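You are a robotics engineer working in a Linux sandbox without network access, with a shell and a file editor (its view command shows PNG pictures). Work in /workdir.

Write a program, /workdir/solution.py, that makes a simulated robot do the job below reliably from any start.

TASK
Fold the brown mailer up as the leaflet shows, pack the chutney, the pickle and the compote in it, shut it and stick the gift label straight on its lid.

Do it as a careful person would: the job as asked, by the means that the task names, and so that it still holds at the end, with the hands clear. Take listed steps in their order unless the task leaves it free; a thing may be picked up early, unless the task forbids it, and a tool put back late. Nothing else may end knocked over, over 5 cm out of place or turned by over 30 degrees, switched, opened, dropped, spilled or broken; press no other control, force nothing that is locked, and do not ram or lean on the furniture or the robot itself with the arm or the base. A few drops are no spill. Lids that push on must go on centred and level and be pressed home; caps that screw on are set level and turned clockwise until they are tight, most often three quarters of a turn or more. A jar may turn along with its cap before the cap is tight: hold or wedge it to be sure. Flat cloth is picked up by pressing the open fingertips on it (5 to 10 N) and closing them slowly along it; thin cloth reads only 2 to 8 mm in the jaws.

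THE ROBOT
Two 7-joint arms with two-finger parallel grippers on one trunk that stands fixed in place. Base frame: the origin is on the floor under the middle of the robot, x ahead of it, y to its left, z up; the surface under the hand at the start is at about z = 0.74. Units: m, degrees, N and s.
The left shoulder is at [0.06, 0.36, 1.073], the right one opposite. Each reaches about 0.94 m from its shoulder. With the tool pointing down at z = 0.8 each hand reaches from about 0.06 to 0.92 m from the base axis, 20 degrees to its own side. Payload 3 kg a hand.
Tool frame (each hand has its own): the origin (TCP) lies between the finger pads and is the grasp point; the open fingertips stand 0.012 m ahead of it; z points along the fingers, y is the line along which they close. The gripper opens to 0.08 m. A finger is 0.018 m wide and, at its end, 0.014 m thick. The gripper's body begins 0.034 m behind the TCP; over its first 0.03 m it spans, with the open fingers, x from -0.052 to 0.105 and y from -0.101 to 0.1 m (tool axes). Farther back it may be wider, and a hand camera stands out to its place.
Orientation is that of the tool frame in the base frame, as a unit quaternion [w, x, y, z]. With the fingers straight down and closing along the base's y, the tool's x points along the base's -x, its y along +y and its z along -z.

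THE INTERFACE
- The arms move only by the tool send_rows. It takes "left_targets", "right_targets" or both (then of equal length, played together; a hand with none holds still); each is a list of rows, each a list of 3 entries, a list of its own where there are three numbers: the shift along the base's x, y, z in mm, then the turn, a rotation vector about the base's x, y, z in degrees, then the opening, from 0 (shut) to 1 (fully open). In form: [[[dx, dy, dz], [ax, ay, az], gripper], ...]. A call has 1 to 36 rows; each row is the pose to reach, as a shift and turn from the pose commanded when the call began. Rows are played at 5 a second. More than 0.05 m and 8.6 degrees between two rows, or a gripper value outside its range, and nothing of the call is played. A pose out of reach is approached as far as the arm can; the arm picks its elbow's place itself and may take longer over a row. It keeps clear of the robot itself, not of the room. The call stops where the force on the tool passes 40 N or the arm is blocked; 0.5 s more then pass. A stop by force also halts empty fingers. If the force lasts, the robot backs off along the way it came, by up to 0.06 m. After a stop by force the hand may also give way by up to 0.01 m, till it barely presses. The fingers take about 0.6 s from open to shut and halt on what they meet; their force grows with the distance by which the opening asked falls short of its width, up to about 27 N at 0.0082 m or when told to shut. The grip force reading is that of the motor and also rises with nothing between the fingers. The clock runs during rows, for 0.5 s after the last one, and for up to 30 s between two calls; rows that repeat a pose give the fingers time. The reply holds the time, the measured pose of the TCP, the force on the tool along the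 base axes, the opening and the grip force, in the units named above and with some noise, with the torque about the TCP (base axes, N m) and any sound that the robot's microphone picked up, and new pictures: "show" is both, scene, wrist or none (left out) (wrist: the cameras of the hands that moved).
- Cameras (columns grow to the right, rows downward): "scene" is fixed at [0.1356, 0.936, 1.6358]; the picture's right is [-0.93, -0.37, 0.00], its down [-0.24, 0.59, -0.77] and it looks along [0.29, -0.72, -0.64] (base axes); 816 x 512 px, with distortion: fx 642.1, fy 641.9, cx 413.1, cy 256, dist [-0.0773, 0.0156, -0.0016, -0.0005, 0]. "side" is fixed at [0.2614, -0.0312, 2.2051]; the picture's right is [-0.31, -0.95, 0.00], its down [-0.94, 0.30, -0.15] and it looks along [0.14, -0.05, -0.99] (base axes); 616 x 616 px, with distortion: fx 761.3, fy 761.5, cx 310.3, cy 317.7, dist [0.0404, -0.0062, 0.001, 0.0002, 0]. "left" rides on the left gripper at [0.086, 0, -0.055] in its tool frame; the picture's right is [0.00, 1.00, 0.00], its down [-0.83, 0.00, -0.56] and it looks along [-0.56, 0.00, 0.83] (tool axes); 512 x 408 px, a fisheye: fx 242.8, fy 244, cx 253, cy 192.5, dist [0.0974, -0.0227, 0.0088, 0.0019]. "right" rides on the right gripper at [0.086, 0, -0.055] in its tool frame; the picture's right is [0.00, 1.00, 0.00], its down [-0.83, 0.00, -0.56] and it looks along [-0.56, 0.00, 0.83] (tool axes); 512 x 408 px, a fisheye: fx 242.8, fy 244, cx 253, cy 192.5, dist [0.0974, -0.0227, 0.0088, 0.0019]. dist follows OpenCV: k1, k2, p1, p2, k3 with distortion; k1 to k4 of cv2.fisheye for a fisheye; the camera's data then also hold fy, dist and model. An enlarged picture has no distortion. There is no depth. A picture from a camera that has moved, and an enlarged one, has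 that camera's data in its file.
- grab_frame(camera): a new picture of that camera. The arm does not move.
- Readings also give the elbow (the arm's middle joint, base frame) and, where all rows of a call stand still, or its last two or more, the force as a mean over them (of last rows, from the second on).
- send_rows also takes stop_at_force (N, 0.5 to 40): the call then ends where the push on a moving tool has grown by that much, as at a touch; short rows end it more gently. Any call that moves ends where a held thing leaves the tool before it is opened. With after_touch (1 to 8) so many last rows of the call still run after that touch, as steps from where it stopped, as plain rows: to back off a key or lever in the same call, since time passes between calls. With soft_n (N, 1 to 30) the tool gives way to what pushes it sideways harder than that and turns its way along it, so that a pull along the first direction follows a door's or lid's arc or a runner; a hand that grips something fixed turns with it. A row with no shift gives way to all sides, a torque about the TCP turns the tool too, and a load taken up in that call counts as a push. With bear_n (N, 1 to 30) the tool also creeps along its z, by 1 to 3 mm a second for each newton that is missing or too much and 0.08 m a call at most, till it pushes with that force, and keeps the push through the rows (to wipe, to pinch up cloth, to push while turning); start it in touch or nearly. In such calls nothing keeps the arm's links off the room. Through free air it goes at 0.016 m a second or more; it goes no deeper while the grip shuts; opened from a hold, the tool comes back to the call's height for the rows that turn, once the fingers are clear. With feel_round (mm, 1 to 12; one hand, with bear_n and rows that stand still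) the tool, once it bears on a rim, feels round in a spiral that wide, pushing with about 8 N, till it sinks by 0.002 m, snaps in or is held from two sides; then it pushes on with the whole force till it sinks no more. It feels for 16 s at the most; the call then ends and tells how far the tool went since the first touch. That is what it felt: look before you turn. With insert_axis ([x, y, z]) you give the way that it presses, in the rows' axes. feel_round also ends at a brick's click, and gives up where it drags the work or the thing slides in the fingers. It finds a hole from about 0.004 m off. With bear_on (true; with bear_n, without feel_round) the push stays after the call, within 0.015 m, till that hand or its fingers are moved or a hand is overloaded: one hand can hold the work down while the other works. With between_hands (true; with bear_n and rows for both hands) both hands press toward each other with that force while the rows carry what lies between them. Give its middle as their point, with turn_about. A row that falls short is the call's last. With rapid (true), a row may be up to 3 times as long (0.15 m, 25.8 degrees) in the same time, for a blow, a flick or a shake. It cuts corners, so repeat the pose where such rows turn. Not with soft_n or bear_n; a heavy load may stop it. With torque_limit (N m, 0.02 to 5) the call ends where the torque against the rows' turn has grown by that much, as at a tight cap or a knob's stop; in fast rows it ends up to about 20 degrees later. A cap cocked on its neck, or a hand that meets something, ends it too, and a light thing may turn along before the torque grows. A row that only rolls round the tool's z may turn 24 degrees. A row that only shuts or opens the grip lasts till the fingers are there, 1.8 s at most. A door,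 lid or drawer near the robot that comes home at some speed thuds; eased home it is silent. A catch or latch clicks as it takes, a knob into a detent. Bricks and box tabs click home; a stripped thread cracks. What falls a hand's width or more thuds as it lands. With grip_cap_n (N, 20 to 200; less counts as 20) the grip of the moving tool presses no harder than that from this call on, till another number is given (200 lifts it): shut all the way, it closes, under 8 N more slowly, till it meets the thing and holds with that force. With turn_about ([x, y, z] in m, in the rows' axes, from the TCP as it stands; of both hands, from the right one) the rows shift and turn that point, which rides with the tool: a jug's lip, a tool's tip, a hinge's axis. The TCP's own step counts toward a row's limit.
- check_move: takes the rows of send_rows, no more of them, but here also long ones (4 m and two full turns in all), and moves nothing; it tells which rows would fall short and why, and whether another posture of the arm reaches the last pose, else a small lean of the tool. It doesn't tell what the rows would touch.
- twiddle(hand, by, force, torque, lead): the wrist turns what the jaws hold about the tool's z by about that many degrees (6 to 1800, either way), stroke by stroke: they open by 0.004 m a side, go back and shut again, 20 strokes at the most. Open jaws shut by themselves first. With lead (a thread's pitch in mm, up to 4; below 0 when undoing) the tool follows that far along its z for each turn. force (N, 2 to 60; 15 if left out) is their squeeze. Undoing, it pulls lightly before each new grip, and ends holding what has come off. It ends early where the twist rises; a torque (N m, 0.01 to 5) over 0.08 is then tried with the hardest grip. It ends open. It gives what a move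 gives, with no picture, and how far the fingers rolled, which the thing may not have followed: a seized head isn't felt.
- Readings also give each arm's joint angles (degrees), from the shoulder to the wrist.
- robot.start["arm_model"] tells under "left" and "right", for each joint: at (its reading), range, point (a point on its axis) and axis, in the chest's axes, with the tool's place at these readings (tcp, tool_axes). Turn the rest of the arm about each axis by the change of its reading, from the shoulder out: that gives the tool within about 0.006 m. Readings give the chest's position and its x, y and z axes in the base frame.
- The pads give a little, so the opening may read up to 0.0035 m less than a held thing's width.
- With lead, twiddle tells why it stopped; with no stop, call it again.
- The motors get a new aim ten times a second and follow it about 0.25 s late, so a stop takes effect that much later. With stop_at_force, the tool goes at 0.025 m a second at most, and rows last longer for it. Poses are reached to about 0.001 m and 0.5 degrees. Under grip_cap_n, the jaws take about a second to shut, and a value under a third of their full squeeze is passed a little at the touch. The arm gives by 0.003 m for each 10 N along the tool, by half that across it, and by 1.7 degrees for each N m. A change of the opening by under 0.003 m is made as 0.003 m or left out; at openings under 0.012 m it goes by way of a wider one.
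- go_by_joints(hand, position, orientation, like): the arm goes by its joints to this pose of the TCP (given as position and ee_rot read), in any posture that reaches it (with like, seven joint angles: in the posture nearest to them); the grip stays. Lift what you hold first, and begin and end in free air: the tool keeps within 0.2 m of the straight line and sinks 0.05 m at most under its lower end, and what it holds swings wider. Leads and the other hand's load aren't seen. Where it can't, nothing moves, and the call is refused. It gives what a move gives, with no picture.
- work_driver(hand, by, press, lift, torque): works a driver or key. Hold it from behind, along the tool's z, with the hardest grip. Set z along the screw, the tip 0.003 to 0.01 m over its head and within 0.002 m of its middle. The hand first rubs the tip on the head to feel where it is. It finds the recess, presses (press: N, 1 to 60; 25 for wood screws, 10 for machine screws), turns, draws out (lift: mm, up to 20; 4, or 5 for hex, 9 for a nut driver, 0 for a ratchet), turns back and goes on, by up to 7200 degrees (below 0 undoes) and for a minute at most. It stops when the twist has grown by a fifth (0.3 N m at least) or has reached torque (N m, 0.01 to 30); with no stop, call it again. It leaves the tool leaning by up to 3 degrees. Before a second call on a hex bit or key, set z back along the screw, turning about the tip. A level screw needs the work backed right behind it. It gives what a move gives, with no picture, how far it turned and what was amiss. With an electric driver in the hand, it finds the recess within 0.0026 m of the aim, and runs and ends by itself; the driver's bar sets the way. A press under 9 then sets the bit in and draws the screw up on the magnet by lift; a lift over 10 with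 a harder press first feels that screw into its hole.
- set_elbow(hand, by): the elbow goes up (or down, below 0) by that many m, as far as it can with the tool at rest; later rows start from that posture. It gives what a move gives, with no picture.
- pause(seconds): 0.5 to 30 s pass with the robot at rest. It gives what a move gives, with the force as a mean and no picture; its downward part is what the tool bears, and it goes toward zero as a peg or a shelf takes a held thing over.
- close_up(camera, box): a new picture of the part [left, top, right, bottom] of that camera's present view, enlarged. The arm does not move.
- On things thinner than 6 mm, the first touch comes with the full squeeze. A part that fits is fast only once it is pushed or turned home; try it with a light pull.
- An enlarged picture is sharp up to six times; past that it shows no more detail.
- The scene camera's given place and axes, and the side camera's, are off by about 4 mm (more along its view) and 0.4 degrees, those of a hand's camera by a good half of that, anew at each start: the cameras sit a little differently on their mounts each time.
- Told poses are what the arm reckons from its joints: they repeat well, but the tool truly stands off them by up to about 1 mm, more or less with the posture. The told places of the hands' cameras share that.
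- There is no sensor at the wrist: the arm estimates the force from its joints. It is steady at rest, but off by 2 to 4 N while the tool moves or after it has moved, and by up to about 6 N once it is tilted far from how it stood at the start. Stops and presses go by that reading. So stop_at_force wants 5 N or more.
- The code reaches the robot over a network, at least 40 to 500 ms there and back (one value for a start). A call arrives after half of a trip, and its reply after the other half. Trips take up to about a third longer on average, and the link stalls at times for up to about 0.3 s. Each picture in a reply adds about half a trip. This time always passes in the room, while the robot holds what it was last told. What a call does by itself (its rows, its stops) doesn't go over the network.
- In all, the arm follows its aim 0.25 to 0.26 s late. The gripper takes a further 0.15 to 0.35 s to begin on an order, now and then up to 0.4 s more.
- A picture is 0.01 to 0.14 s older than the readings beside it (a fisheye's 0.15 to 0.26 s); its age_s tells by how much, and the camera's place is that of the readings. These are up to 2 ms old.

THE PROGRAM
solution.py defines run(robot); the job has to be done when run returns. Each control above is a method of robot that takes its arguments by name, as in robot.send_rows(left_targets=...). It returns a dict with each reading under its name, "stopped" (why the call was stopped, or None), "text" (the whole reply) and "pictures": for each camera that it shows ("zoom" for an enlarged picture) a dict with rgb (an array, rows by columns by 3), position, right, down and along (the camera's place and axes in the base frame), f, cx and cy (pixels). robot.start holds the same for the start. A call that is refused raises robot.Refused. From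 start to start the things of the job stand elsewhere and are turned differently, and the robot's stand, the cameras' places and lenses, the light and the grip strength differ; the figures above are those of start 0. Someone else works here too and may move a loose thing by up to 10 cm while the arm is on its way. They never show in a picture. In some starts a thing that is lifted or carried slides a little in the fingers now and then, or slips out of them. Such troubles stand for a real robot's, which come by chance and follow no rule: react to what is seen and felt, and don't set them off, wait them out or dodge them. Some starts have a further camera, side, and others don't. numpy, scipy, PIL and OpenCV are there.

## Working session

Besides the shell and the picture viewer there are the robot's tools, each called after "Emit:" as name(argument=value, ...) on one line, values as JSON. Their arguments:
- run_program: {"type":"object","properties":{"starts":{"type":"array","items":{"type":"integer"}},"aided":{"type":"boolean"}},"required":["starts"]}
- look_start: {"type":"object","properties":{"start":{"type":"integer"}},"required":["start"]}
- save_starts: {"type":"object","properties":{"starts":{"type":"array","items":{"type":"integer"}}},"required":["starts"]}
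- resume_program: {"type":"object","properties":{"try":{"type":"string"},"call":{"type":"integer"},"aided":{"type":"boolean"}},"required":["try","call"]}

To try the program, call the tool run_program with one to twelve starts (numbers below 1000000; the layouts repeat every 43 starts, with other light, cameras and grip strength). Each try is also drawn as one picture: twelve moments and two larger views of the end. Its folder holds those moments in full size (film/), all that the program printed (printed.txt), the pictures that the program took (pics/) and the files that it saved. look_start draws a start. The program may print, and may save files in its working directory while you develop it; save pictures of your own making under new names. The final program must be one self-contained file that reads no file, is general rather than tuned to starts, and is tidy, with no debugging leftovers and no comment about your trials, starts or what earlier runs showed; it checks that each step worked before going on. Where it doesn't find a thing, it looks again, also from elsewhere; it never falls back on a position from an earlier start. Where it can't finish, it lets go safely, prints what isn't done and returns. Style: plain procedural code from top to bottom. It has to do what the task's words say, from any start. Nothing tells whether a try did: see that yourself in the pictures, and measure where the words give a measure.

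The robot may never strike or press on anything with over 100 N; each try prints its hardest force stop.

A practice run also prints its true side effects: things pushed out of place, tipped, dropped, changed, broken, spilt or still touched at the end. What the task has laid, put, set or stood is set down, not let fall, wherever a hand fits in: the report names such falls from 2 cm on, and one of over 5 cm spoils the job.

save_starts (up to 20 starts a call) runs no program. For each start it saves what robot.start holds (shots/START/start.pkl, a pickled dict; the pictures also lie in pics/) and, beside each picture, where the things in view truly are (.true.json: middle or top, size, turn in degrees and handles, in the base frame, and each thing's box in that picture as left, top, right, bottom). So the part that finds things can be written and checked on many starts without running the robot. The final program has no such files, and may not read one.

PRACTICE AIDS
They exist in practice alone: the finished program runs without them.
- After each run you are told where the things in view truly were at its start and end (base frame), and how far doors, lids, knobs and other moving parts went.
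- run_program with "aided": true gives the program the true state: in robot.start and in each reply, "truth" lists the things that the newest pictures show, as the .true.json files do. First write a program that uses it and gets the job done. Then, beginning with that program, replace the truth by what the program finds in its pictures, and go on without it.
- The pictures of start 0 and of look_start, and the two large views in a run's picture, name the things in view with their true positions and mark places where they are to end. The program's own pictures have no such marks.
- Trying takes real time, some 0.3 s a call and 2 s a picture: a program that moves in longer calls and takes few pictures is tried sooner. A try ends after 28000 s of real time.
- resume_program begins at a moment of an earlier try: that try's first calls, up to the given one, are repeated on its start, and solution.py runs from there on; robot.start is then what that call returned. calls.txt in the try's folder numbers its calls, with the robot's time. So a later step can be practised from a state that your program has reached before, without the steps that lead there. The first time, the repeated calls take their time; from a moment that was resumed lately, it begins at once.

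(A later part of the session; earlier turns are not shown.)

```bash
cd /workdir && cat src/p2_vision.py src/p2b_things.py src/p4_place.py
```

```text
# ---------------------------------------------------------------- seeing the mailer

def make_view(hand, picture):
    """A hand camera's picture with its pixels sorted into card (+1), table or floor (-1) and the rest (0)."""
    rgb = picture['rgb'].astype(np.float32) + 4
    shell = rgb[385:400, 200:300].mean((0, 1))  # the hand's white shell gives the camera's colour cast
    white = S['white'].setdefault(hand, shell)
    red, green, blue = np.log(cv2.GaussianBlur(rgb, (0, 0), 0.8) / white).transpose(2, 0, 1)
    warmth, yellowness = red - blue, 2 * green - red - blue
    card, floor = (warmth > 0.22) & (yellowness > 0.02), (warmth > 0.22) & (yellowness < -0.02)
    table = warmth < -0.12
    return {'hand': hand, 'rgb': rgb, 'white': white, 'brownness': warmth + 2 * yellowness, 'table': table,
            'kind': card.astype(np.float32) - (table | floor), 'lens': picture,
            'at': np.array(picture['position']) * 1000,
            'axes': np.array([picture['right'], picture['down'], picture['along']]).T}


def pixels(view, points, mount=None):
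    """Fisheye projection; `mount` is the camera's shift and turn off its told place."""
    mount = S['mount'][view['hand']] if mount is None else mount
    lens = view['lens']
    x, y, z = np.moveaxis(((points - view['at']) @ view['axes'] - mount[:3]) @ turn(mount[3:]), -1, 0)
    radius = np.hypot(x, y) + 1e-9
    angle = np.minimum(np.arctan2(radius, z), 1.7)
    scale = angle * np.polyval([*lens['dist'][::-1], 1], angle ** 2) / radius
    return np.stack([lens['cx'] + lens['f'] * x * scale, lens['cy'] + lens['fy'] * y * scale], -1)


def sample(image, places, outside=0):
    places = places.astype(np.float32)
    return cv2.remap(image, places[..., 0], places[..., 1], cv2.INTER_LINEAR, borderValue=(outside,) * 3)


def fill_panels(shape, outlines):
    """Mask of the panels, given the projected marks of one or more of their faces."""
    mask = np.zeros(shape, np.uint8)
    for outline in outlines:
        for number in range(len(PANELS)):
            cv2.fillPoly(mask, [np.round(outline[MARK_PANEL == number] * 16).astype(np.int32)], 1, shift=4)
    return mask


def model_mask(view, place, folds):
    faces = [pixels(view, folded(MARK_POINT + (0, 0, z), MARK_PANEL, place, folds)) for z in (0, 1.5, 3)]
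    return fill_panels(view['kind'].shape, faces), faces


def find_edges(view, place, folds, reach):
    """Match the model's silhouette with the card's edges within `reach` pixels of it.

    Gives the blank's points, their panels, the edge normals, the pixels found, and how many
    silhouette points lay in clear view.
    """
    mask, (lower, middle, upper) = model_mask(view, place, folds)
    ahead = pixels(view, folded(MARK_POINT + MARK_DIRECTION + (0, 0, 1.5), MARK_PANEL, place, folds)) - middle
    normal = ahead[:, ::-1] * (1, -1) / (np.linalg.norm(ahead, axis=1, keepdims=True) + 1e-9)
    normal = np.vstack([normal, -normal])
    mark = np.tile(np.arange(len(middle)), 2)
    on_top = ((upper - lower)[mark] * normal).sum(1) > 0
    start = np.where(on_top[:, None], upper[mark], lower[mark])

    def profile(image, offsets, outside=0):
        return sample(image, start[:, None] + normal[:, None] * offsets[..., None], outside)

    free = profile(mask.astype(np.float32), vec(2, 3.5, 5), 1).max(1) < 0.3
    mark, on_top, start, normal = mark[free], on_top[free], start[free], normal[free]
    if len(mark) == 0:
        return np.zeros((0, 3)), mark, normal, start, 0
    offsets = np.arange(-reach, reach + 0.1, 0.5)
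    inside, outside = (profile(view['kind'], offsets + d) for d in (-2.5, 2.5))
    drop = profile(view['brownness'], offsets - 1) - profile(view['brownness'], offsets + 1)
    score = np.where((inside > 0.7) & (outside < 0.1), drop * (1 - 0.3 * abs(offsets) / reach), 0)
    rough = offsets[score.argmax(1)]
    # The background's share of each pixel, which the card's shading doesn't change, gives the edge finely.
    colours = profile(view['rgb'], rough[:, None] + np.arange(-3.75, 4, 0.5), 1)
    card = colours[:, :3].mean(1, keepdims=True)
    foreign = colours - card * (colours * card).sum(2, keepdims=True) / (card ** 2).sum(2, keepdims=True)
    ground = foreign[:, -3:].mean(1, keepdims=True)
    share = (foreign[:, 3:-3] * ground).sum(2) / np.maximum((ground ** 2).sum(2), 1)
    found = start + normal * (rough + 2.5 - 0.5 * share.clip(-0.2, 1.2).sum(1))[:, None]
    good = score.max(1) > 0.12
    in_view = good | (abs(profile(view['kind'], vec(-3, 3))) > 0.7).all(1)
    points = MARK_POINT[mark] + np.outer(on_top, (0, 0, 3))
    return points[good], MARK_PANEL[mark][good], normal[good], found[good], in_view.sum()


def fit_mailer(views, slack, calibrate=False):
    """Fit the mailer's place, the folds named in `slack` (name: spread) and maybe the camera mounts.

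    Gives the place, the folds, the mounts, the number of edge points that agree and their share.
    """
    names = list(slack)
    first = np.r_[S['place'], [S['folds'][name] for name in names], np.zeros(12 * calibrate)]
    spread = np.r_[3, 3, 1.5, list(slack.values()), ([2.5] * 3 + [0.3] * 3) * 2 * calibrate]

    def unpack(values):
        mounts = dict(zip(HANDS, values[-12:].reshape(2, 6))) if calibrate else S['mount']
        return values[:3], {**S['folds'], **dict(zip(names, values[3:]))}, mounts

    def misses(values):
        place, folds, mounts = unpack(values)
        return np.concatenate([((pixels(view, folded(points, panel, place, folds), mounts[view['hand']]) - found)
                                * normal).sum(1) for view, (points, panel, normal, found, _) in zip(views, edges)])

    values = first.copy()
    for reach in (12, 7, 4, 3):
        place, folds, S['mount'] = unpack(values.copy())
        edges = [find_edges(view, place, folds, reach) for view in views]
        for softness in (reach / 2, reach / 4, reach / 5):
            miss = misses(values)
            slope = np.array([misses(values + step) - miss for step in np.eye(len(values)) * 0.01]).T / 0.01
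            weight = 0.3 / (1 + (miss / softness) ** 2) ** 2
            values = values - np.linalg.solve(slope.T * weight @ slope + np.diag(spread ** -2.0),
                                              slope.T @ (weight * miss) + (values - first) / spread ** 2)
    agree = (abs(misses(values)) < 1.5).sum()
    return (*unpack(values), agree, agree / max(sum(edge[4] for edge in edges), 1))


def scan_fold(views, name):
    """The angle of one fold at which the model covers most card and least background."""
    def cover(angle):
        return sum((model_mask(view, S['place'], {**S['folds'], name: angle})[0] * view['kind']).sum()
                   for view in views) - 40 * abs(angle - S['folds'][name]) ** 0.5

    return max(np.r_[S['folds'][name], 0:100:9], key=cover)


def plan_grid(centre, half, cell):
    """World points of a square grid on the table; rows run along x and columns along y."""
    steps = np.arange(-half, half + 1e-6, cell)
    x, y = np.meshgrid(centre[0] + steps, centre[1] + steps, indexing='ij')
    return np.stack([x, y, np.full_like(x, TABLE)], -1)


def search_mailer(views, reach, swing):
    """The place within `reach` mm and `swing` degrees where the mailer's shadow on the table fits best."""
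    cell, half = 4, 440
    x, y, yaw = S['place']
    grid = plan_grid((x, y), half + reach, cell)
    seen = [sample(view['kind'], pixels(view, grid)) for view in views]
    best = (-np.inf,)
    for trial in yaw + np.arange(-swing, swing + 1, 3):
        marks = folded(MARK_POINT, MARK_PANEL, (x, y, trial), S['folds'])
        score = 0
        for view, image in zip(views, seen):
            height = view['at'][2] - TABLE
            stretch = height / np.maximum(view['at'][2] - marks[:, 2:], 0.3 * height)
            shadow = view['at'][:2] + (marks - view['at'])[:, :2] * stretch - (x, y)
            mask = fill_panels((2 * half // cell + 1,) * 2, [(shadow[:, ::-1] + half) / cell]).astype(np.float32)
            score = score + cv2.matchTemplate(image, mask - cv2.blur(mask, (11, 11)), cv2.TM_CCORR)
        row, column = np.unravel_index(score.argmax(), score.shape)
        best = max(best, (score.max(), x + row * cell - reach, y + column * cell - reach, trial))
    return vec(*best[1:])


# ---------------------------------------------------------------- seeing the other things

JAR_HEIGHT, JAR_RADIUS = 45, 26
LABEL_HEIGHT, LABEL_LENGTH, LABEL_WIDTH = 75, 114, 76


def disc(radius):
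    return cv2.getStructuringElement(cv2.MORPH_ELLIPSE, (2 * int(radius) + 1,) * 2)


def white_patches(view, grid, cell, area):
    """White outlines of about this area on a level grid, and the grid's log colours as shares of white."""
    red, green, blue = np.log(sample(view['rgb'], pixels(view, grid), 4) / view['white']).transpose(2, 0, 1)
    whiteness = cv2.morphologyEx(np.minimum(red + 0.1, 2 * blue - red), cv2.MORPH_CLOSE, disc(3 / cell))
    outlines = [outline for level in (-0.5, -0.7, -0.3, -0.9, -0.1, 0.1, -1.1, 0.3) for outline in
                cv2.findContours((whiteness > level).astype(np.uint8), cv2.RETR_LIST, cv2.CHAIN_APPROX_NONE)[0]
                if abs(cv2.contourArea(outline) * cell ** 2 / area - 1) < 0.4]
    return outlines, red, green, blue


def find_jars(view, centre=(600, 100), half=600, cell=2, height=JAR_HEIGHT):
    """(x, y, hue) of each jar top: a white disc in a coloured ring. Hue 0 is red, 60 yellow."""
    grid = plan_grid(centre, half, cell) + (0, 0, height)
    outlines, red, green, blue = white_patches(view, grid, cell, 1050)
    directions = along(np.arange(0, 360, 10)).T / cell
    jars = []
    for outline in outlines:
        middle, axes, _ = cv2.fitEllipse(outline)
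        place = grid[0, 0, :2] + vec(*middle[::-1]) * cell
        if min(axes) < 0.85 * max(axes) or any(np.linalg.norm(jar[:2] - place) < JAR_RADIUS for jar in jars):
            continue
        top, ring, rim = (np.array([sample(colour, (middle + directions * radius)[None])[0]
                                    for colour in (red, green, blue)]) for radius in (12, 18, 22))
        if (rim[0] - rim[2] > 0.4).mean() > 0.7 and np.median(top[2]) - np.median(rim[2]) > 0.6:
            r, g, b = np.exp(np.median(ring, 1) - np.median(top, 1))
            jars.append(vec(*place, np.degrees(np.arctan2(3 ** 0.5 * (g - b), 2 * r - g - b))))
    return jars


def find_label(view, centre=(600, -100), half=600, cell=2, height=LABEL_HEIGHT):
    """(x, y, yaw) of a white rectangle of the label's size on a darker ground, or None."""
    grid = plan_grid(centre, half, cell) + (0, 0, height)
    outlines, _, _, blue = white_patches(view, grid, cell, LABEL_LENGTH * LABEL_WIDTH)
    for outline in outlines:
        body = cv2.morphologyEx(cv2.fillPoly(np.zeros(blue.shape, np.uint8), [outline], 1), cv2.MORPH_OPEN,
                                disc(12 / cell))
        if not body.any() or body.sum() > body[1:-1, 1:-1].sum():
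            continue
        (column, row), sides, angle = cv2.minAreaRect(cv2.findNonZero(body))
        around = cv2.dilate(body, disc(14 / cell)) > cv2.dilate(body, disc(6 / cell))
        if (abs(np.sort(sides) * cell - (LABEL_WIDTH, LABEL_LENGTH)).max() < 9
                and np.median(blue[body > 0]) - np.median(blue[around]) > 0.6):
            yaw = (-angle + (90 if sides[0] > sides[1] else 0) + 90) % 180 - 90
            return vec(*(grid[0, 0, :2] + vec(row, column) * cell), yaw)
    return None


# ---------------------------------------------------------------- surveying the table

MAP_CENTRE, MAP_HALF, MAP_CELL = (600, 0), 850, 5
SURVEY = ((430, 200, 15), (450, 350, 20), (570, 280, 0),  # x, y and tilt of the hands; the first three always
          (520, 170, 15), (500, 430, 15), (640, 380, 5), (640, 180, 10))


def agreed(sightings, count):
    """The `count` places that most sightings agree on, each seen at least twice."""
    places = []
    while sightings and len(places) < count:
        groups = [[other for other in sightings if np.linalg.norm(other[:2] - one[:2]) < 16] for one in sightings]
        group = max(groups[::-1], key=len)
        if len(group) < 2:
            break
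        places.append(np.median(group, 0))
        sightings = [one for one in sightings if np.linalg.norm(one[:2] - places[-1][:2]) > 40]
    return places


def view_from(x, y, tilt):
    move_both({hand: [(vec(x, side * y, TABLE + 340), ry(tilt) @ DOWN, 80)] for hand, side in SIDE.items()},
              speed=220)
    return look(*HANDS)


def calibrate_cameras():
    """Look at the flat blank with the hands turned two ways, which shows how their cameras sit."""
    for _ in range(3):
        x, y, _ = S['place']
        views = []
        for height, yaw in ((280, 0), (280, 90), (140, 90), (140, 0)):
            move_both({hand: [(vec(max(x, 430), y + side * 165, TABLE + height), rz(-side * yaw) @ DOWN, 80)]
                       for hand, side in SIDE.items()}, speed=220)
            views += look(*HANDS)
        S['place'] = search_mailer(views[-2:], 120, 45)
        S['place'], _, S['mount'], _, share = fit_mailer(views, {}, calibrate=True)
        if share > 0.85:
            return views
        S['mount'] = {hand: np.zeros(6) for hand in HANDS}
    raise RuntimeError('the mailer is not found')


def survey():
    """Find the mailer, the jars and the label, and map the free part of the table."""
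    views = [make_view(hand, S['last']['pictures'][hand]) for hand in HANDS]
    views += [view for spot in SURVEY[:3] for view in view_from(*spot)]
    S['place'] = search_mailer(views, 320, 90)
    close_views = calibrate_cameras()
    for further in SURVEY[3:] + (None,):
        jars = agreed([jar for view in views for jar in find_jars(view)], 3)
        label = agreed([label for label in map(find_label, views) if label is not None], 1)
        if len(jars) == 3 and label:
            break
        if further is None:
            raise RuntimeError('a jar or the label is not found')
        views += view_from(*further)
    S['jars'] = dict(zip(('compote', 'chutney', 'pickle'), sorted(jars, key=lambda jar: jar[2])))
    S['label'] = label[0]
    map_table(views + close_views)


def map_cells(points):
    """Column and row in the table's map."""
    return (points[..., 1::-1] - MAP_CENTRE[::-1] + MAP_HALF) / MAP_CELL


def map_table(views):
    """Maps of the distance to what stands fixed on the table, and of the distance from its edge."""
    grid = plan_grid(MAP_CENTRE, MAP_HALF, MAP_CELL)
    bare = np.zeros(grid.shape[:2], np.uint8)
    for view in views:
        places = pixels(view, grid)
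        lit = sample(view['rgb'], places)[..., 2] > 0.25 * view['white'][2]
        clear_of_fingers = places[..., 1] < 245
        bare |= (sample(view['table'].astype(np.float32), places) > 0.5) & lit & clear_of_fingers
    patches = cv2.findContours(cv2.morphologyEx(bare, cv2.MORPH_OPEN, disc(8)), cv2.RETR_EXTERNAL,
                               cv2.CHAIN_APPROX_SIMPLE)[0]
    corners = np.vstack([patch for patch in patches if cv2.contourArea(patch) * MAP_CELL ** 2 > 200 ** 2])
    top = cv2.fillPoly(bare * 0, [cv2.convexHull(corners)], 1)
    blank = map_cells(to_world(MARK_POINT))
    loose = cv2.dilate(fill_panels(bare.shape, [blank]), disc(1))
    for jar in S['jars'].values():
        cv2.circle(loose, map_cells(jar).round().astype(int), 9, 1, -1)
    fixed = cv2.morphologyEx(top & (1 - (bare | loose)), cv2.MORPH_OPEN, disc(4))
    feeder = to_world([(x, y, 0) for x, y in mirrored([(-57, 40), (-34, 60), (86, 60)])], S['label'])
    cv2.fillPoly(fixed, [map_cells(feeder).round().astype(np.int32)], 1)
    for name, region in (('clearance', 1 - fixed), ('inland', top)):
        S[name] = (cv2.distanceTransform(region, cv2.DIST_L2, 5)
                   - cv2.distanceTransform(1 - region, cv2.DIST_L2, 5)) * MAP_CELL


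def shortfall(name, points, wanted):
    """By how much each row of world points fails to keep the wanted distance in this map."""
    return np.maximum(wanted - sample(S[name], map_cells(points)), 0).max(-1)


def rectangle(x_low, x_high, y_low, y_high):
    return [(x, y, 0) for x in np.linspace(x_low, x_high, 12) for y in np.linspace(y_low, y_high, 12)]


def placing_trouble(places):
    """How far the flat blank at these places comes too near an obstacle or hangs over the table's edge."""
    return (shortfall('clearance', np.array([to_world(MARK_POINT[::3], place) for place in places]), 20)
            + shortfall('inland', np.array([to_world(rectangle(-67, 67, -177, 177), place) for place in places]), 5))


def wrist_reach(hand, x, y, places):
    """Level distance from the shoulder to a wrist at this point beside the mailer, for each of its places."""
    return from_shoulder(hand, [to_world((x, SIDE[hand] * y, 0), place) for place in places])


def choose_workplace():
    """A place square to the robot with room for both hands round the blank and for the jars on its left."""
    places = np.array([(x, y, 0) for x in range(380, 541, 5) for y in range(-100, 281, 10)], float)
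    hands = rectangle(-140, 110, -400, 345) + rectangle(-200, 145, -260, 260) + rectangle(145, 250, 0, 220)
    trouble = (placing_trouble(places) + shortfall('clearance', np.array([to_world(hands, p) for p in places]), 15)
               + shortfall('inland', np.array([to_world([(200, 320, 0)], place) for place in places]), 45))
    cramped = sum(np.maximum(350 - wrist_reach(hand, -92, y, places), 0) ** 2 for hand in HANDS for y in (110, 230))
    stretched = np.maximum(wrist_reach('left', 296, 105, places) - 725, 0) ** 2
    return places[np.argmin(4 * trouble + cramped / 500 + stretched / 200 + (places[:, 1] / 80) ** 2)]


def plan_slide(goal):
    """Places by which the blank slides to the goal without brushing anything."""
    def route(via):
        return np.vstack([np.linspace(S['place'], via, 7), np.linspace(via, goal, 7)[1:]])

    def cost(places):
        return placing_trouble(places).sum() + 0.1 * np.linalg.norm(np.diff(places, axis=0) * (1, 1, 3), axis=1).sum()

    return min((route((S['place'] + goal) / 2 + (x, y, (goal - S['place'])[2] * part))
                for x in (0, -30, 30, -60) for y in (0, -50, 50) for part in (0, -0.5, 0.5)), key=cost)


def strain(points):
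    """By how much the left wrist above these points is too near its shoulder or too far from it."""
    return np.maximum(abs(from_shoulder('left', points) - 535) - 220, 0)


def in_the_way(points, route):
    """Whether jars at these points would hinder the blank on its route or the left hand, or be hard to reach."""
    x, y, _ = to_box(points, route[-1]).T
    swept = np.vstack([to_world(MARK_POINT[::4], place) for place in route])
    near = np.array([np.linalg.norm(swept - point, axis=1).min() < 55 for point in points])
    return near | (y < 385) & (x < 145) | (y < 295) | (strain(points) > 0)


def parking_spot(name, route):
    spots = to_world([(x, y, 0) for x in range(-40, 400, 15) for y in range(300, 560, 15)], route[-1])
    others = np.array([jar[:2] for other, jar in S['jars'].items() if other != name])
    crowding = np.maximum(90 - np.linalg.norm(spots[:, None, :2] - others, axis=2).min(1), 0)
    trouble = (100 * in_the_way(spots, route) + crowding + shortfall('clearance', spots[:, None], 80)
               + shortfall('inland', spots[:, None], 55))
    return spots[np.argmin(10 * trouble + np.linalg.norm(spots - to_world((120, 330, 0), route[-1]), axis=1))]
```

```bash
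cd /workdir && cat src/p6_fold.py; cat src/p8_label.py src/p9_run.py
```

```text
# ---------------------------------------------------------------- folding the tray

SPLAY = 14  # a held back ear is turned outward this far, which takes the hand's camera out of the front ear's way


def finger_pose(hand, x, y, z, opening, lean=0, finger=1):
    """Put the inner face of the outer (1) or inner (-1) fingertip at a point; y and lean count outward."""
    side = SIDE[hand]
    return pose_at((x, side * y, z), rx(-side * lean) @ DOWN, opening, (0, finger * side * opening / 2, 12))


def underside(angle, length):
    """A point on the underside of a raised flap, outward and upward from its crease."""
    return vec(0, 1.5) + length * along(angle) + 1.5 * along(angle - 90)


def hold_flat(hand):
    """Keep the blank pressed down with both open fingertips; they are set anew if it has moved."""
    side = SIDE[hand]
    y, lean = (160, 18) if S['folds'][hand + ' inner'] > 10 else (215, 12)
    for _ in range(4):
        pose = pose_at((0, side * y, 3), rx(-side * lean) @ rz(-90 * side) @ DOWN, 80)
        if np.linalg.norm(S[hand][0] - pose[0]) < 13:
            press_down(hand, 26)
            return
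        hover(OTHER[hand], finger_pose(OTHER[hand], 0, 200, 135, 80, finger=0))
        hover(hand, pose)
        move(hand, shifted(pose, (0, 0, 7)))
        touch_down(hand, pose, 26)
        observe([OTHER[hand]])
    raise RuntimeError('the blank could not be held down')


def lift_flap(hand, x, crease, length, bite):
    """Raise a flat flap by friction: a pad pushes on its edge and carries that up along its arc."""
    def pad(out, up, lean=3.5):
        return finger_pose(hand, x, crease + out, up, 80, lean)

    hover(hand, pad(length + 8, 7))
    move(hand, pad(length + 8, 7))
    if move(hand, pad(length + 6, 0.2), pad(length - bite, 0.2), speed=25):
        arc = [pad(*((length - bite) * along(angle) + (0, 0.2))) for angle in range(6, 67, 6)]
        move(hand, *arc, pad(*(length * along(66) + 6)), pad(length + 6, length * sin(66), 10))


def bend_flap(hand, x, crease, length, farthest, last_lean, last_opening):
    """Get a finger behind a raised flap and lay the flap over, so that it stays bent."""
    def pad(point, lean=20, opening=80):
        return finger_pose(hand, x, crease + point[0], point[1], opening, lean)

    def over(angle):
        return pad(underside(angle, np.interp(angle, (70, 110), (length - 12, 50))),
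                   np.interp(angle, (70, 130), (20, last_lean)), np.interp(angle, (90, 130), (80, last_opening)))

    hover(hand, pad((length + 10, 9)))
    move(hand, pad((length + 10, 9)))
    scoop = [pad(underside(angle, length) - np.interp(angle, (20, 65), (17, 12)) * along(70))
             for angle in np.arange(20, 66, 7.5)]
    if move(hand, *scoop, *map(over, [*range(75, farthest - 8, 10), farthest - 6, farthest - 3, farthest]), dwell=1):
        move(hand, *map(over, range(farthest - 10, 70, -12)), pad((40, 60)))


def inspect(hand, x, y, **expected):
    """Look down on the mailer from above a point; the folds named should have come to these angles."""
    hover(hand, finger_pose(hand, x, y, 135, 80, finger=0))
    S['folds'].update(expected)
    observe([hand], *expected)


def crease_flaps(hand):
    """Stand this side's ears up and start its inner wall, while the other hand holds the blank."""
    for name, x, crease, length, enough in ((hand + ' back ear', 92, 105, 62, 80),
                                            (hand + ' front ear', -92, 105, 62, 80),
                                            (hand + ' inner', 0, 184.5, 66, 18)):
        for attempt in range(6):
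            hold_flat(OTHER[hand])
            if S['folds'][name] < 18:
                lift_flap(hand, x, crease, length, 4 + attempt % 3)
                inspect(hand, max(x, -40), crease + 40, **{name: 29})
            else:
                bend_flap(hand, x, crease, length, 176, 12, 30)
                inspect(hand, max(x, -40), crease + 60, **{name: 91})
            if S['folds'][name] > enough:
                break
        else:
            raise RuntimeError(f'the {name} flap could not be creased')


def ear_pose(hand, way, wall, lean, opening, away, splay):
    """Pinch pose on an upright ear of the back (way 1) or front (-1) wall, which is raised by `wall`.

    The ear is turned outward about its own crease by `splay`.
    """
    out, up = 50 * along(wall) + 42 * along(wall + 90) + away * along(90 - lean)
    swing = turn(-SIDE[hand] * splay * vec(cos(wall), 0, way * sin(wall)))
    return pose_at(vec(way * 66.5, SIDE[hand] * 105, 1.5) + swing @ vec(way * out, 0, up),
                   swing @ ry(way * lean) @ DOWN, opening, (0, 0, 0))


def raise_wall(hand, name, lean, sweep, keep=False):
    """Pinch the wall's ear and turn with it. Unless told to keep it, ease it back and let go."""
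    way, start = (1 if name == 'back' else -1), S['folds'][name]

    def pinch(wall, opening=0, away=0):
        return ear_pose(hand, way, wall, lean - (wall - start), opening, away, keep * SPLAY * (wall - start) / sweep)

    hover(hand, pinch(start, 40, 35))
    move(hand, pinch(start, 40, 35), pinch(start, 40))
    set_jaws(hand, 0, 4)
    raised = gap(hand) > 1.2 and move(hand, *map(pinch, np.linspace(start, start + sweep, 9)[1:]))
    if raised and keep:
        return True
    if raised:
        move(hand, *map(pinch, np.linspace(start + sweep, 0.565 * (start + sweep) - 6, 5)[1:]))
    set_jaws(hand, 40, 2)
    move(hand, (S[hand][0] - 45 * S[hand][1][:, 2], S[hand][1], 40))
    return False


def crease_front_wall():
    """Bend the front wall up in strokes till it stays high enough for a finger to drag it."""
    for _ in range(5):
        hold_flat('left')
        start = S['folds']['front']
        sweep = min(87 - start, 64)
        raise_wall('right', 'front', sweep - 52, sweep)
        inspect('right', -40, 175, front=0.565 * (start + sweep) - 9)
        if S['folds']['front'] > 33:
            return
    raise RuntimeError('the front wall could not be creased')


def stand_back_wall():
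    """Raise the back wall in strokes, as the hand can turn only so far; the last one keeps hold."""
    for _ in range(6):
        hold_flat('right')
        start = S['folds']['back']
        if start < 22:
            raise_wall('left', 'back', 50 + start / 8, 56)
        elif raise_wall('left', 'back', 56, 95 - start, keep=True):
            S['folds'].update({'back': 91, 'left back ear': 90 - SPLAY})
            return
        hover('left', finger_pose('left', 20, 280, 135, 80, finger=0))
        S['folds']['back'] = 0.565 * (start + 52) - 12
        observe(HANDS, 'back')
    raise RuntimeError('the back wall could not be raised')


def prong_pose(x, z, opening=55):
    """The right hand's fingers lie across the right ears; (x, z) is the front finger's lower inner edge."""
    return pose_at((x, -105, z), rx(78) @ rz(-90) @ DOWN, opening, (-9.5, -opening / 2, 3))


def front_ear_top(wall):
    """Where a finger lying on the front ear's upper corner touches it."""
    def edge(part):
        out, up = (64 - 13.5 * part) * along(wall) + (37.5 + 24.5 * part) * along(wall + 90)
        return vec(-66.5 - out, 1.5 + up)

    return edge(0.32) if wall < 61 else edge(0) + (9, 0)


def hold_both_walls():
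    """Drag the front wall up by its ear with one finger; the other finger lands on the back ear."""
    inspect('right', -40, 200, front=S['folds']['front'])
    start = S['folds']['front']
    above = prong_pose(*front_ear_top(start) + (0, 25))
    go_by_joints('right', shifted(above, (0, -70, 110)), 10)
    move('right', shifted(above, (0, 0, 30)), above)
    move('right', prong_pose(*front_ear_top(start) - (0, 5.5)), speed=30)
    move('right', *(prong_pose(*front_ear_top(wall) - (0, 5.5)) for wall in np.linspace(start, 90, 9)[1:]), speed=60)
    move('right', prong_pose(*front_ear_top(90) + (5, -6.5), 47), dwell=3)
    corner = to_world((66.5, 105, 0))
    move('left', (corner + rz(SPLAY) @ (S['left'][0] - corner), rz(SPLAY) @ S['left'][1], 0), speed=15)
    set_jaws('left', 40)
    move('left', shifted(S['left'], (0, 0, 35)), pose_at((-5, 125, 120), DOWN, 40))
    S['folds']['left back ear'] = 90
    inspect('left', -20, 270, front=91, back=91)
    return min(S['folds']['front'], S['folds']['back']) > 85


def withdraw_prongs():
    move('right', shifted(S['right'], (0, 0, 15), 62), shifted(S['right'], (0, -70, 130), 62))
    go_by_joints('right', finger_pose('right', -20, 270, 170, 80, finger=0),
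                 later=finger_pose('right', 0, *side_wall_point(88, 100, 44), 0, -10, 0))


def side_wall_point(outer, inner, length):
    """A point on the inner wall, given the directions of the outer and the inner wall."""
    return (vec(108.5, 1.5) + 69 * along(outer) + 7 * along(outer + 0.13 * (inner - outer))
            + length * along(inner))


def raise_side_wall(hand):
    """Pinch the upright inner wall and carry it up, which creases the outer wall."""
    def pinch(outer, opening=0):
        lean = np.interp(outer, (0, 40), (4, -10))
        return finger_pose(hand, 0, *side_wall_point(outer, 90 - lean, 44), opening, lean, 0)

    astride = finger_pose(hand, 0, *side_wall_point(0, S['folds'][hand + ' inner'], 44), 60, 4, 0)
    hover(hand, astride)
    if move(hand, astride) and move(hand, pinch(0, 40)) and set_jaws(hand, 0, 4) and gap(hand) > 1.2:
        move(hand, *map(pinch, [*np.linspace(0, 88, 8)[1:], 75, 60, 45]))
    set_jaws(hand, 50, 2)


def roll_in(hand):
    """With one finger behind the inner wall and one on the ridge, roll the wall over the ears."""
    def behind(outer, inner, length):
        return side_wall_point(outer, inner, length) + 1.5 * along(inner - 90)

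    def claw(outer, inner, length):
        point = behind(outer, inner, length)
        span = vec(108.5, 0) + underside(outer, 73) - point
        lean = max(0, np.degrees(np.arcsin(10 / np.linalg.norm(span)) - np.arctan2(span[1], span[0])))
        return finger_pose(hand, 0, *point, span @ along(-lean), lean, -1)

    ready = finger_pose(hand, 0, 195, 100, 66, 40, -1)
    hover(hand, ready)
    return (move(hand, ready, *(finger_pose(hand, 0, *behind(44, inner, 50), 66, 40, -1)
                                for inner in (100, 115, 130, 146)), claw(48, 148, 48), dwell=2)
            and move(hand, claw(65, 158, 48), claw(80, 170, 48), claw(88, 185, 48))
            and move(hand, claw(90, 205, 46), claw(90, 225, 46), claw(90, 243, 50), speed=60))


def roll_side(hand):
    """Crease the side's inner and outer wall and roll them over the ears."""
    outer, ridge, inner = (hand + ' ' + name for name in ('outer', 'ridge', 'inner'))
    for _ in range(7):
        if hand == 'right':
            hold_left_ridge()
        if S['folds'][outer] <= 30 and S['folds'][inner] <= 50:
            bend_flap(hand, 0, 184.5, 66, 150, 25, 80)
            inspect(hand, -20, 270, **{inner: 72})
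        elif S['folds'][outer] <= 30:
            raise_side_wall(hand)
            S['folds'][inner] = 55
            inspect(hand, -20, 270, **{outer: 37})
        elif roll_in(hand):
            S['clicks'] = 0
            return
        else:
            S['folds'].update({ridge: 6, inner: 72})
            inspect(hand, -20, 270, **{outer: 50})
    raise RuntimeError(f'the {hand} wall could not be rolled in')


def latch(hand):
    """Crease the ridge with the palm, then draw the tabs toward their slots step by step, bearing down after each.

    The palm moves inward as it presses, since the ridge's edge does so too. True once both tabs have clicked.
    """
    def astride(y, z, opening):
        return finger_pose(hand, 0, y, z, opening, finger=0)

    def clicks_home(opening):
        move(hand, astride(116, 27.5, S[hand][2]), *[astride(116, 27.5, opening)] * 4, astride(116, 18, opening),
             speed=12, dwell=12)
        return S['clicks'] > 1

    move(hand, astride(99, 34, 22), astride(100, 34, 18), astride(101, 34, 14), speed=15, dwell=3)
    felt = SIDE[hand] * tip_of(hand)[1] + gap(hand) / 2
    S['place'][1] += SIDE[hand] * (felt - 109.2)  # the outer finger lies on the outer wall
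    move(hand, astride(101, 35, 44), dwell=2)
    move(hand, astride(123, 34, 70), astride(123, 29, 70), astride(119, 24, 70), astride(116, 18, 70), speed=15)
    command('pause', seconds=5)
    latched = any(map(clicks_home, (31, 26, 21, 16, 12)))
    if latched:
        move(hand, astride(115, 18, gap(hand) + 12), astride(114, 16, gap(hand) + 12), speed=4, dwell=12)
    move(hand, astride(SIDE[hand] * tip_of(hand)[1], 34, 44), dwell=2)
    if latched:
        rise(hand, 80)
        S['locked'] += [f'{hand} {name}' for name in ('outer', 'ridge', 'inner', 'front ear', 'back ear')]
        S['locked'] += ['front', 'back']
        S['folds'].update(dict.fromkeys(S['locked'], 90))
        inspect(hand, -20, 270)
    return latched


def hold_left_ridge():
    """Keep the mailer down with the left palm on its finished wall; the palm is set anew if it has moved."""
    def palm(y, z):
        return pose_at((0, y, z), rx(-12) @ DOWN, 80, (0, -30, -35))

    for _ in range(3):
        if np.linalg.norm(S['left'][0] - palm(114, 68)[0]) < 9:
            return
        rise_to('left', TABLE + 110)
        observe(['right'])
        go_by_joints('left', shifted(palm(130, 200), (-20, 0, 0)), 25, palm(107, 80))
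        move('left', palm(107, 130), palm(107, 82))
        move('left', palm(114, 76), speed=25)
        touch_down('left', palm(114, 72), 14)
        observe(['right'])


def crease_blank():
    for hand in HANDS:
        crease_flaps(hand)
    crease_front_wall()


def stand_walls():
    for _ in range(3):
        stand_back_wall()
        if hold_both_walls():
            return
        withdraw_prongs()
        S['folds'].update(front=40, back=38)
        observe(HANDS, 'front', 'back')
    raise RuntimeError('the front and back walls do not stay up')


def fold_left():
    roll_side('left')
    for opening in (54, 58, 62):  # a front wall that is held too far in gets under the ridge
        move('right', shifted(S['right'], (0, 0, 0.5), opening), speed=0.5)
        if latch('left'):
            break
    else:
        raise RuntimeError('the left wall does not latch')
    withdraw_prongs()


def fold_right():
    roll_side('right')
    if not any(latch('right') for _ in range(3)):
        raise RuntimeError('the right wall does not latch')
    move('left', shifted(S['left'], (0, -7, 12)))
    inspect('left', -20, 270)


# ---------------------------------------------------------------- the gift label

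LID_TOP, LABEL_SHIFT = 70.5, -20  # the leaflet shows the label right of the lid's middle
PITCH = 50  # of the fingers under the level


def pinch_pose(place, point, opening, swing, steeper=0):
    """The right fingertips at a point of this frame, the pads sloping forward.

    The hand is swung in the pads' plane, to the right (above 0) or the left, with its camera on the high side.
    """
    rotation = rz(place[2]) @ ry(PITCH + steeper - 90) @ rz(np.copysign(90, -swing - 1)) @ DOWN @ ry(abs(swing))
    return to_world(point, place) - rotation @ vec(0, 0, 12), rotation, opening


def peeling_path(swing):
    """Down before the label's overhanging end, under it, and up along the arc on which it lifts."""
    return [pinch_pose(S['label'], (x - LABEL_LENGTH / 2, 0, LABEL_HEIGHT + z), opening, swing, steeper)
            for x, z, opening, steeper in ((0, 150, 38, 15), (-1, -4, 38, 0), (25, -4, 38, 0), (25, 11, 38, 0),
                                           (22, 19, 22, 0), (21.5, 20, 0, 0), (33, 45, 0, 0), (47, 77, 0, 4),
                                           (64, 140, 0, 8))]


def laying_path(swing):
    """Down till the label's hanging end touches the lid, then back along the arc that rolls the rest down."""
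    return [pinch_pose(S['place'], (x, LABEL_SHIFT, LID_TOP + height), 0, swing) for x, height in
            ((5, 150), (5, 100), (5, 81), (-8, 70), (-21, 55), (-29, 40), (-33, 28), (-34, 19 + abs(swing) / 15))]


def spot_label():
    """Look down on the feeder, from several places if need be, and update the label's place."""
    for shift in ((0, 0), (0, 0), (0, 80), (70, 0), (-60, 0), (0, -60)):
        outward = S['label'][:2] + shift - S['shoulder']['right']
        aim = S['shoulder']['right'] + outward * np.clip(1, *vec(380, 690) / np.linalg.norm(outward))
        hover('right', (vec(*aim, TABLE + 230), DOWN, 38), 230)
        label = find_label(look('right')[0], S['label'], 200, 1)
        if label is not None:
            S['label'] = label
            return
    raise RuntimeError('the label is not on its feeder')


def withdraw_right():
    """Bring the right hand, high over everything, to an upright posture beside the box."""
    rise_to('right', TABLE + 320)
    go_by_joints('right', pose_at((0, -340, 320), DOWN, 80))


def label_drift():
    """How far the label lies from where it was spotted; NaN if it isn't seen lying there."""
    label = find_label(look('right')[0], S['label'], 160, 1)
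    return np.nan if label is None else np.linalg.norm(label[:2] - S['label'][:2])


def choose_swing(tried):
    """Bring the right hand over the label in a posture from which it can both peel it and lay it."""
    def effort(swing):
        return solve_arm('right', peeling_path(swing)[1], 10)[1] + abs(swing) / 15 + 5 * tried.count(swing)

    for swing in sorted((0, 20, -15, 35), key=effort):
        path = peeling_path(swing)
        go_by_joints('right', path[0], 10, path[1])
        if in_reach('right', path + laying_path(swing)):
            return swing
    raise RuntimeError('the label is out of reach')


def peel_label(swing):
    """Pinch the end that overhangs the feeder and peel the label off. True once it has left the feeder."""
    above, before, under, touching, lifted, shut_on, *peeling = peeling_path(swing)
    move('right', above, blend(above, before, 0.4))
    if label_drift() > 8:
        return False
    if not (move('right', before, speed=100) and move('right', under, under, touching, lifted, speed=25)):
        move('right', before, above)
        return False
    move('right', shut_on, dwell=5)
    for pose in peeling:
        move('right', pose, speed=60)
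    return not label_drift() < 15


def pin_pose(x, y, z, yaw=170):
    """The left fingertips at this point, with the hand and its camera turned away from the right hand."""
    return pose_at((x, y, z), rz(-yaw) @ ry(-25) @ DOWN, 24)


def lay_label(swing):
    """Roll the label down on the lid. Its far end is pinned there, as it may cling to the fingers that let go."""
    S['carrier'] = 'right'
    move('right', laying_path(swing)[0])
    observe(['left'])
    _, above, *rolling = laying_path(swing)
    if not (move('right', above, dwell=4) and move('right', *rolling, speed=40)):
        raise RuntimeError('the label could not be laid')
    beside, behind = pin_pose(90, 220, 170, 90), pin_pose(100, LABEL_SHIFT, 130)
    pin = pin_pose(42, LABEL_SHIFT, LID_TOP + 4)
    if move('left', beside, behind, shifted(pin, (0, 0, 20))) and move('left', shifted(pin, (0, 0, 6)), speed=40):
        touch_down('left', pin, 12)
    set_jaws('right', 14, 4)
    S['carrier'] = None
    move('right', shifted(S['right'], (-35, 0, 0)), speed=20)
    move('right', shifted(S['right'], (-10, -20, 90)))
    move('left', shifted(S['left'], (0, 0, 20)), behind, beside)


def label_on_lid():
    """The label's place in the box frame, or None."""
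    hover('left', pose_at((30, 0, 190), DOWN, 80))
    observe(['left'])
    label = find_label(look('left')[0], S['place'], 160, 1, LID_TOP)
    return None if label is None else vec(*to_box((*label[:2], TABLE))[:2], label[2] - S['place'][2])


def press_label(label):
    """Dab the label down with both fingertips, from its far end to its near end."""
    for x in np.linspace(48, -48, 8):
        above = pose_at((label[0] + x, label[1], LID_TOP + 6), DOWN, 30)
        move('left', shifted(S['left'], (0, 0, 9)), above)
        move('left', shifted(above, (0, 0, -9)), speed=15)
    rise('left', 120)


def stick_label():
    withdraw_right()
    tried = []
    for _ in range(4):
        hover('left', pose_at((0, 260, 170), rx(-20) @ DOWN, 80))
        spot_label()
        tried.append(choose_swing(tried))
        if not peel_label(tried[-1]):
            continue
        lay_label(tried[-1])
        withdraw_right()
        label = label_on_lid()
        if label is not None:
            press_label(label)
            break
    label = label_on_lid()
    if label is None:
        raise RuntimeError('the label is not on the lid')
    if abs(label[2]) > 6 or abs(label[0]) > 14:
        raise RuntimeError('the label does not sit straight on the lid')


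# ---------------------------------------------------------------- the job

STEPS = [survey, make_room, crease_blank, stand_walls, fold_left, fold_right, pack, shut, stick_label]


def run(robot):
    start_up(robot)
    for number, step in enumerate(STEPS):
        try:
            step()
        except (RuntimeError, ValueError, robot.Refused) as trouble:
            print(f'Stopped, as {trouble}.')
            print('Not done:', ', '.join(left.__name__.replace('_', ' ') for left in STEPS[number:]))
            let_go()
            return
    print('The mailer is folded, packed, shut and labelled.')
```

```bash
cd /workdir && ls runs | tail -15; ls runs/126_start263; cat runs/126_start263/printed.txt | tail -20; grep -n -i -E "STOP|slip|slid" runs/126_start263/log.txt | head -20; sed -n 365,385p runs/126_start263/calls.txt | cut -c1-260
```

```text
123_start251
124_start257
125_start251
126_start258
126_start259
126_start261
126_start262
126_start263
126_start265
126_start266
126_start275
126_start278
126_start281
126_start283
126_start298
calls.txt
end_scene.png
end_side.png
film
film.png
log.txt
pics
printed.txt
solution.py
stage0.pkl
stage1.pkl
stage2.pkl
stage3.pkl
stage4.pkl
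stage5.pkl
stage6.pkl
view000l.pkl
view000r.pkl
view003l.pkl
view004r.pkl
view007l.pkl
view008r.pkl
view011l.pkl
view012r.pkl
view015l.pkl
view016r.pkl
view019l.pkl
view020r.pkl
view023l.pkl
view024r.pkl
view027l.pkl
view028r.pkl
view032l.pkl
view042l.pkl
view049l.pkl
view052l.pkl
view062l.pkl
view073l.pkl
view074r.pkl
view083l.pkl
view084r.pkl
view088l.pkl
view089r.pkl
view096l.pkl
view103l.pkl
view110l.pkl
view117l.pkl
view124l.pkl
view131l.pkl
view137r.pkl
view144r.pkl
view151r.pkl
view158r.pkl
view165r.pkl
view172r.pkl
view182r.pkl
view193r.pkl
view199l.pkl
view209l.pkl
view210r.pkl
view212l.pkl
view213r.pkl
view216l.pkl
view217r.pkl
view220l.pkl
view221r.pkl
view231l.pkl
view232r.pkl
view234l.pkl
view235r.pkl
view238l.pkl
view239r.pkl
view242l.pkl
view243r.pkl
view250r.pkl
view263l.pkl
view270l.pkl
view279l.pkl
view296l.pkl
view302r.pkl
view311r.pkl
view318r.pkl
view327r.pkl
view329r.pkl
view345r.pkl
view349l.pkl
view359r.pkl
view363l.pkl
view367l.pkl
view373r.pkl
view378l.pkl
view382l.pkl
view385l.pkl
view388l.pkl
view391l.pkl
view394l.pkl
view397l.pkl
view400l.pkl
view403l.pkl
FAILED in pack RuntimeError('the chutney could not be picked up')
8:  STOP 46 stopped in row 5 (left hand): the held thing left the tool; the commanded pose is now the measured o
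18:[79 112s] slide_blank  | [0.  3.8 0.8]  | F [ 1. -5.  8.] [-4. -5. 12.] sw [1, 1]
103:  STOP 374 stopped in row 8 (left hand): the held thing left the tool; the commanded pose is now the measured o
365 608.3 s send_rows
366 609.4 s pause
367 609.5 s grab_frame
368 611.5 s send_rows
369 613.4 s send_rows
370 614.2 s send_rows
371 616.3 s send_rows
372 617.5 s pause
373 617.6 s grab_frame
374 619.9 s send_rows
375 620.7 s send_rows
376 621.8 s send_rows
377 622.9 s pause
378 623.0 s grab_frame
379 624.2 s send_rows
380 625.2 s send_rows
381 626.3 s pause
382 626.5 s grab_frame
383 627.6 s send_rows
384 628.8 s pause
385 628.9 s grab_frame
```

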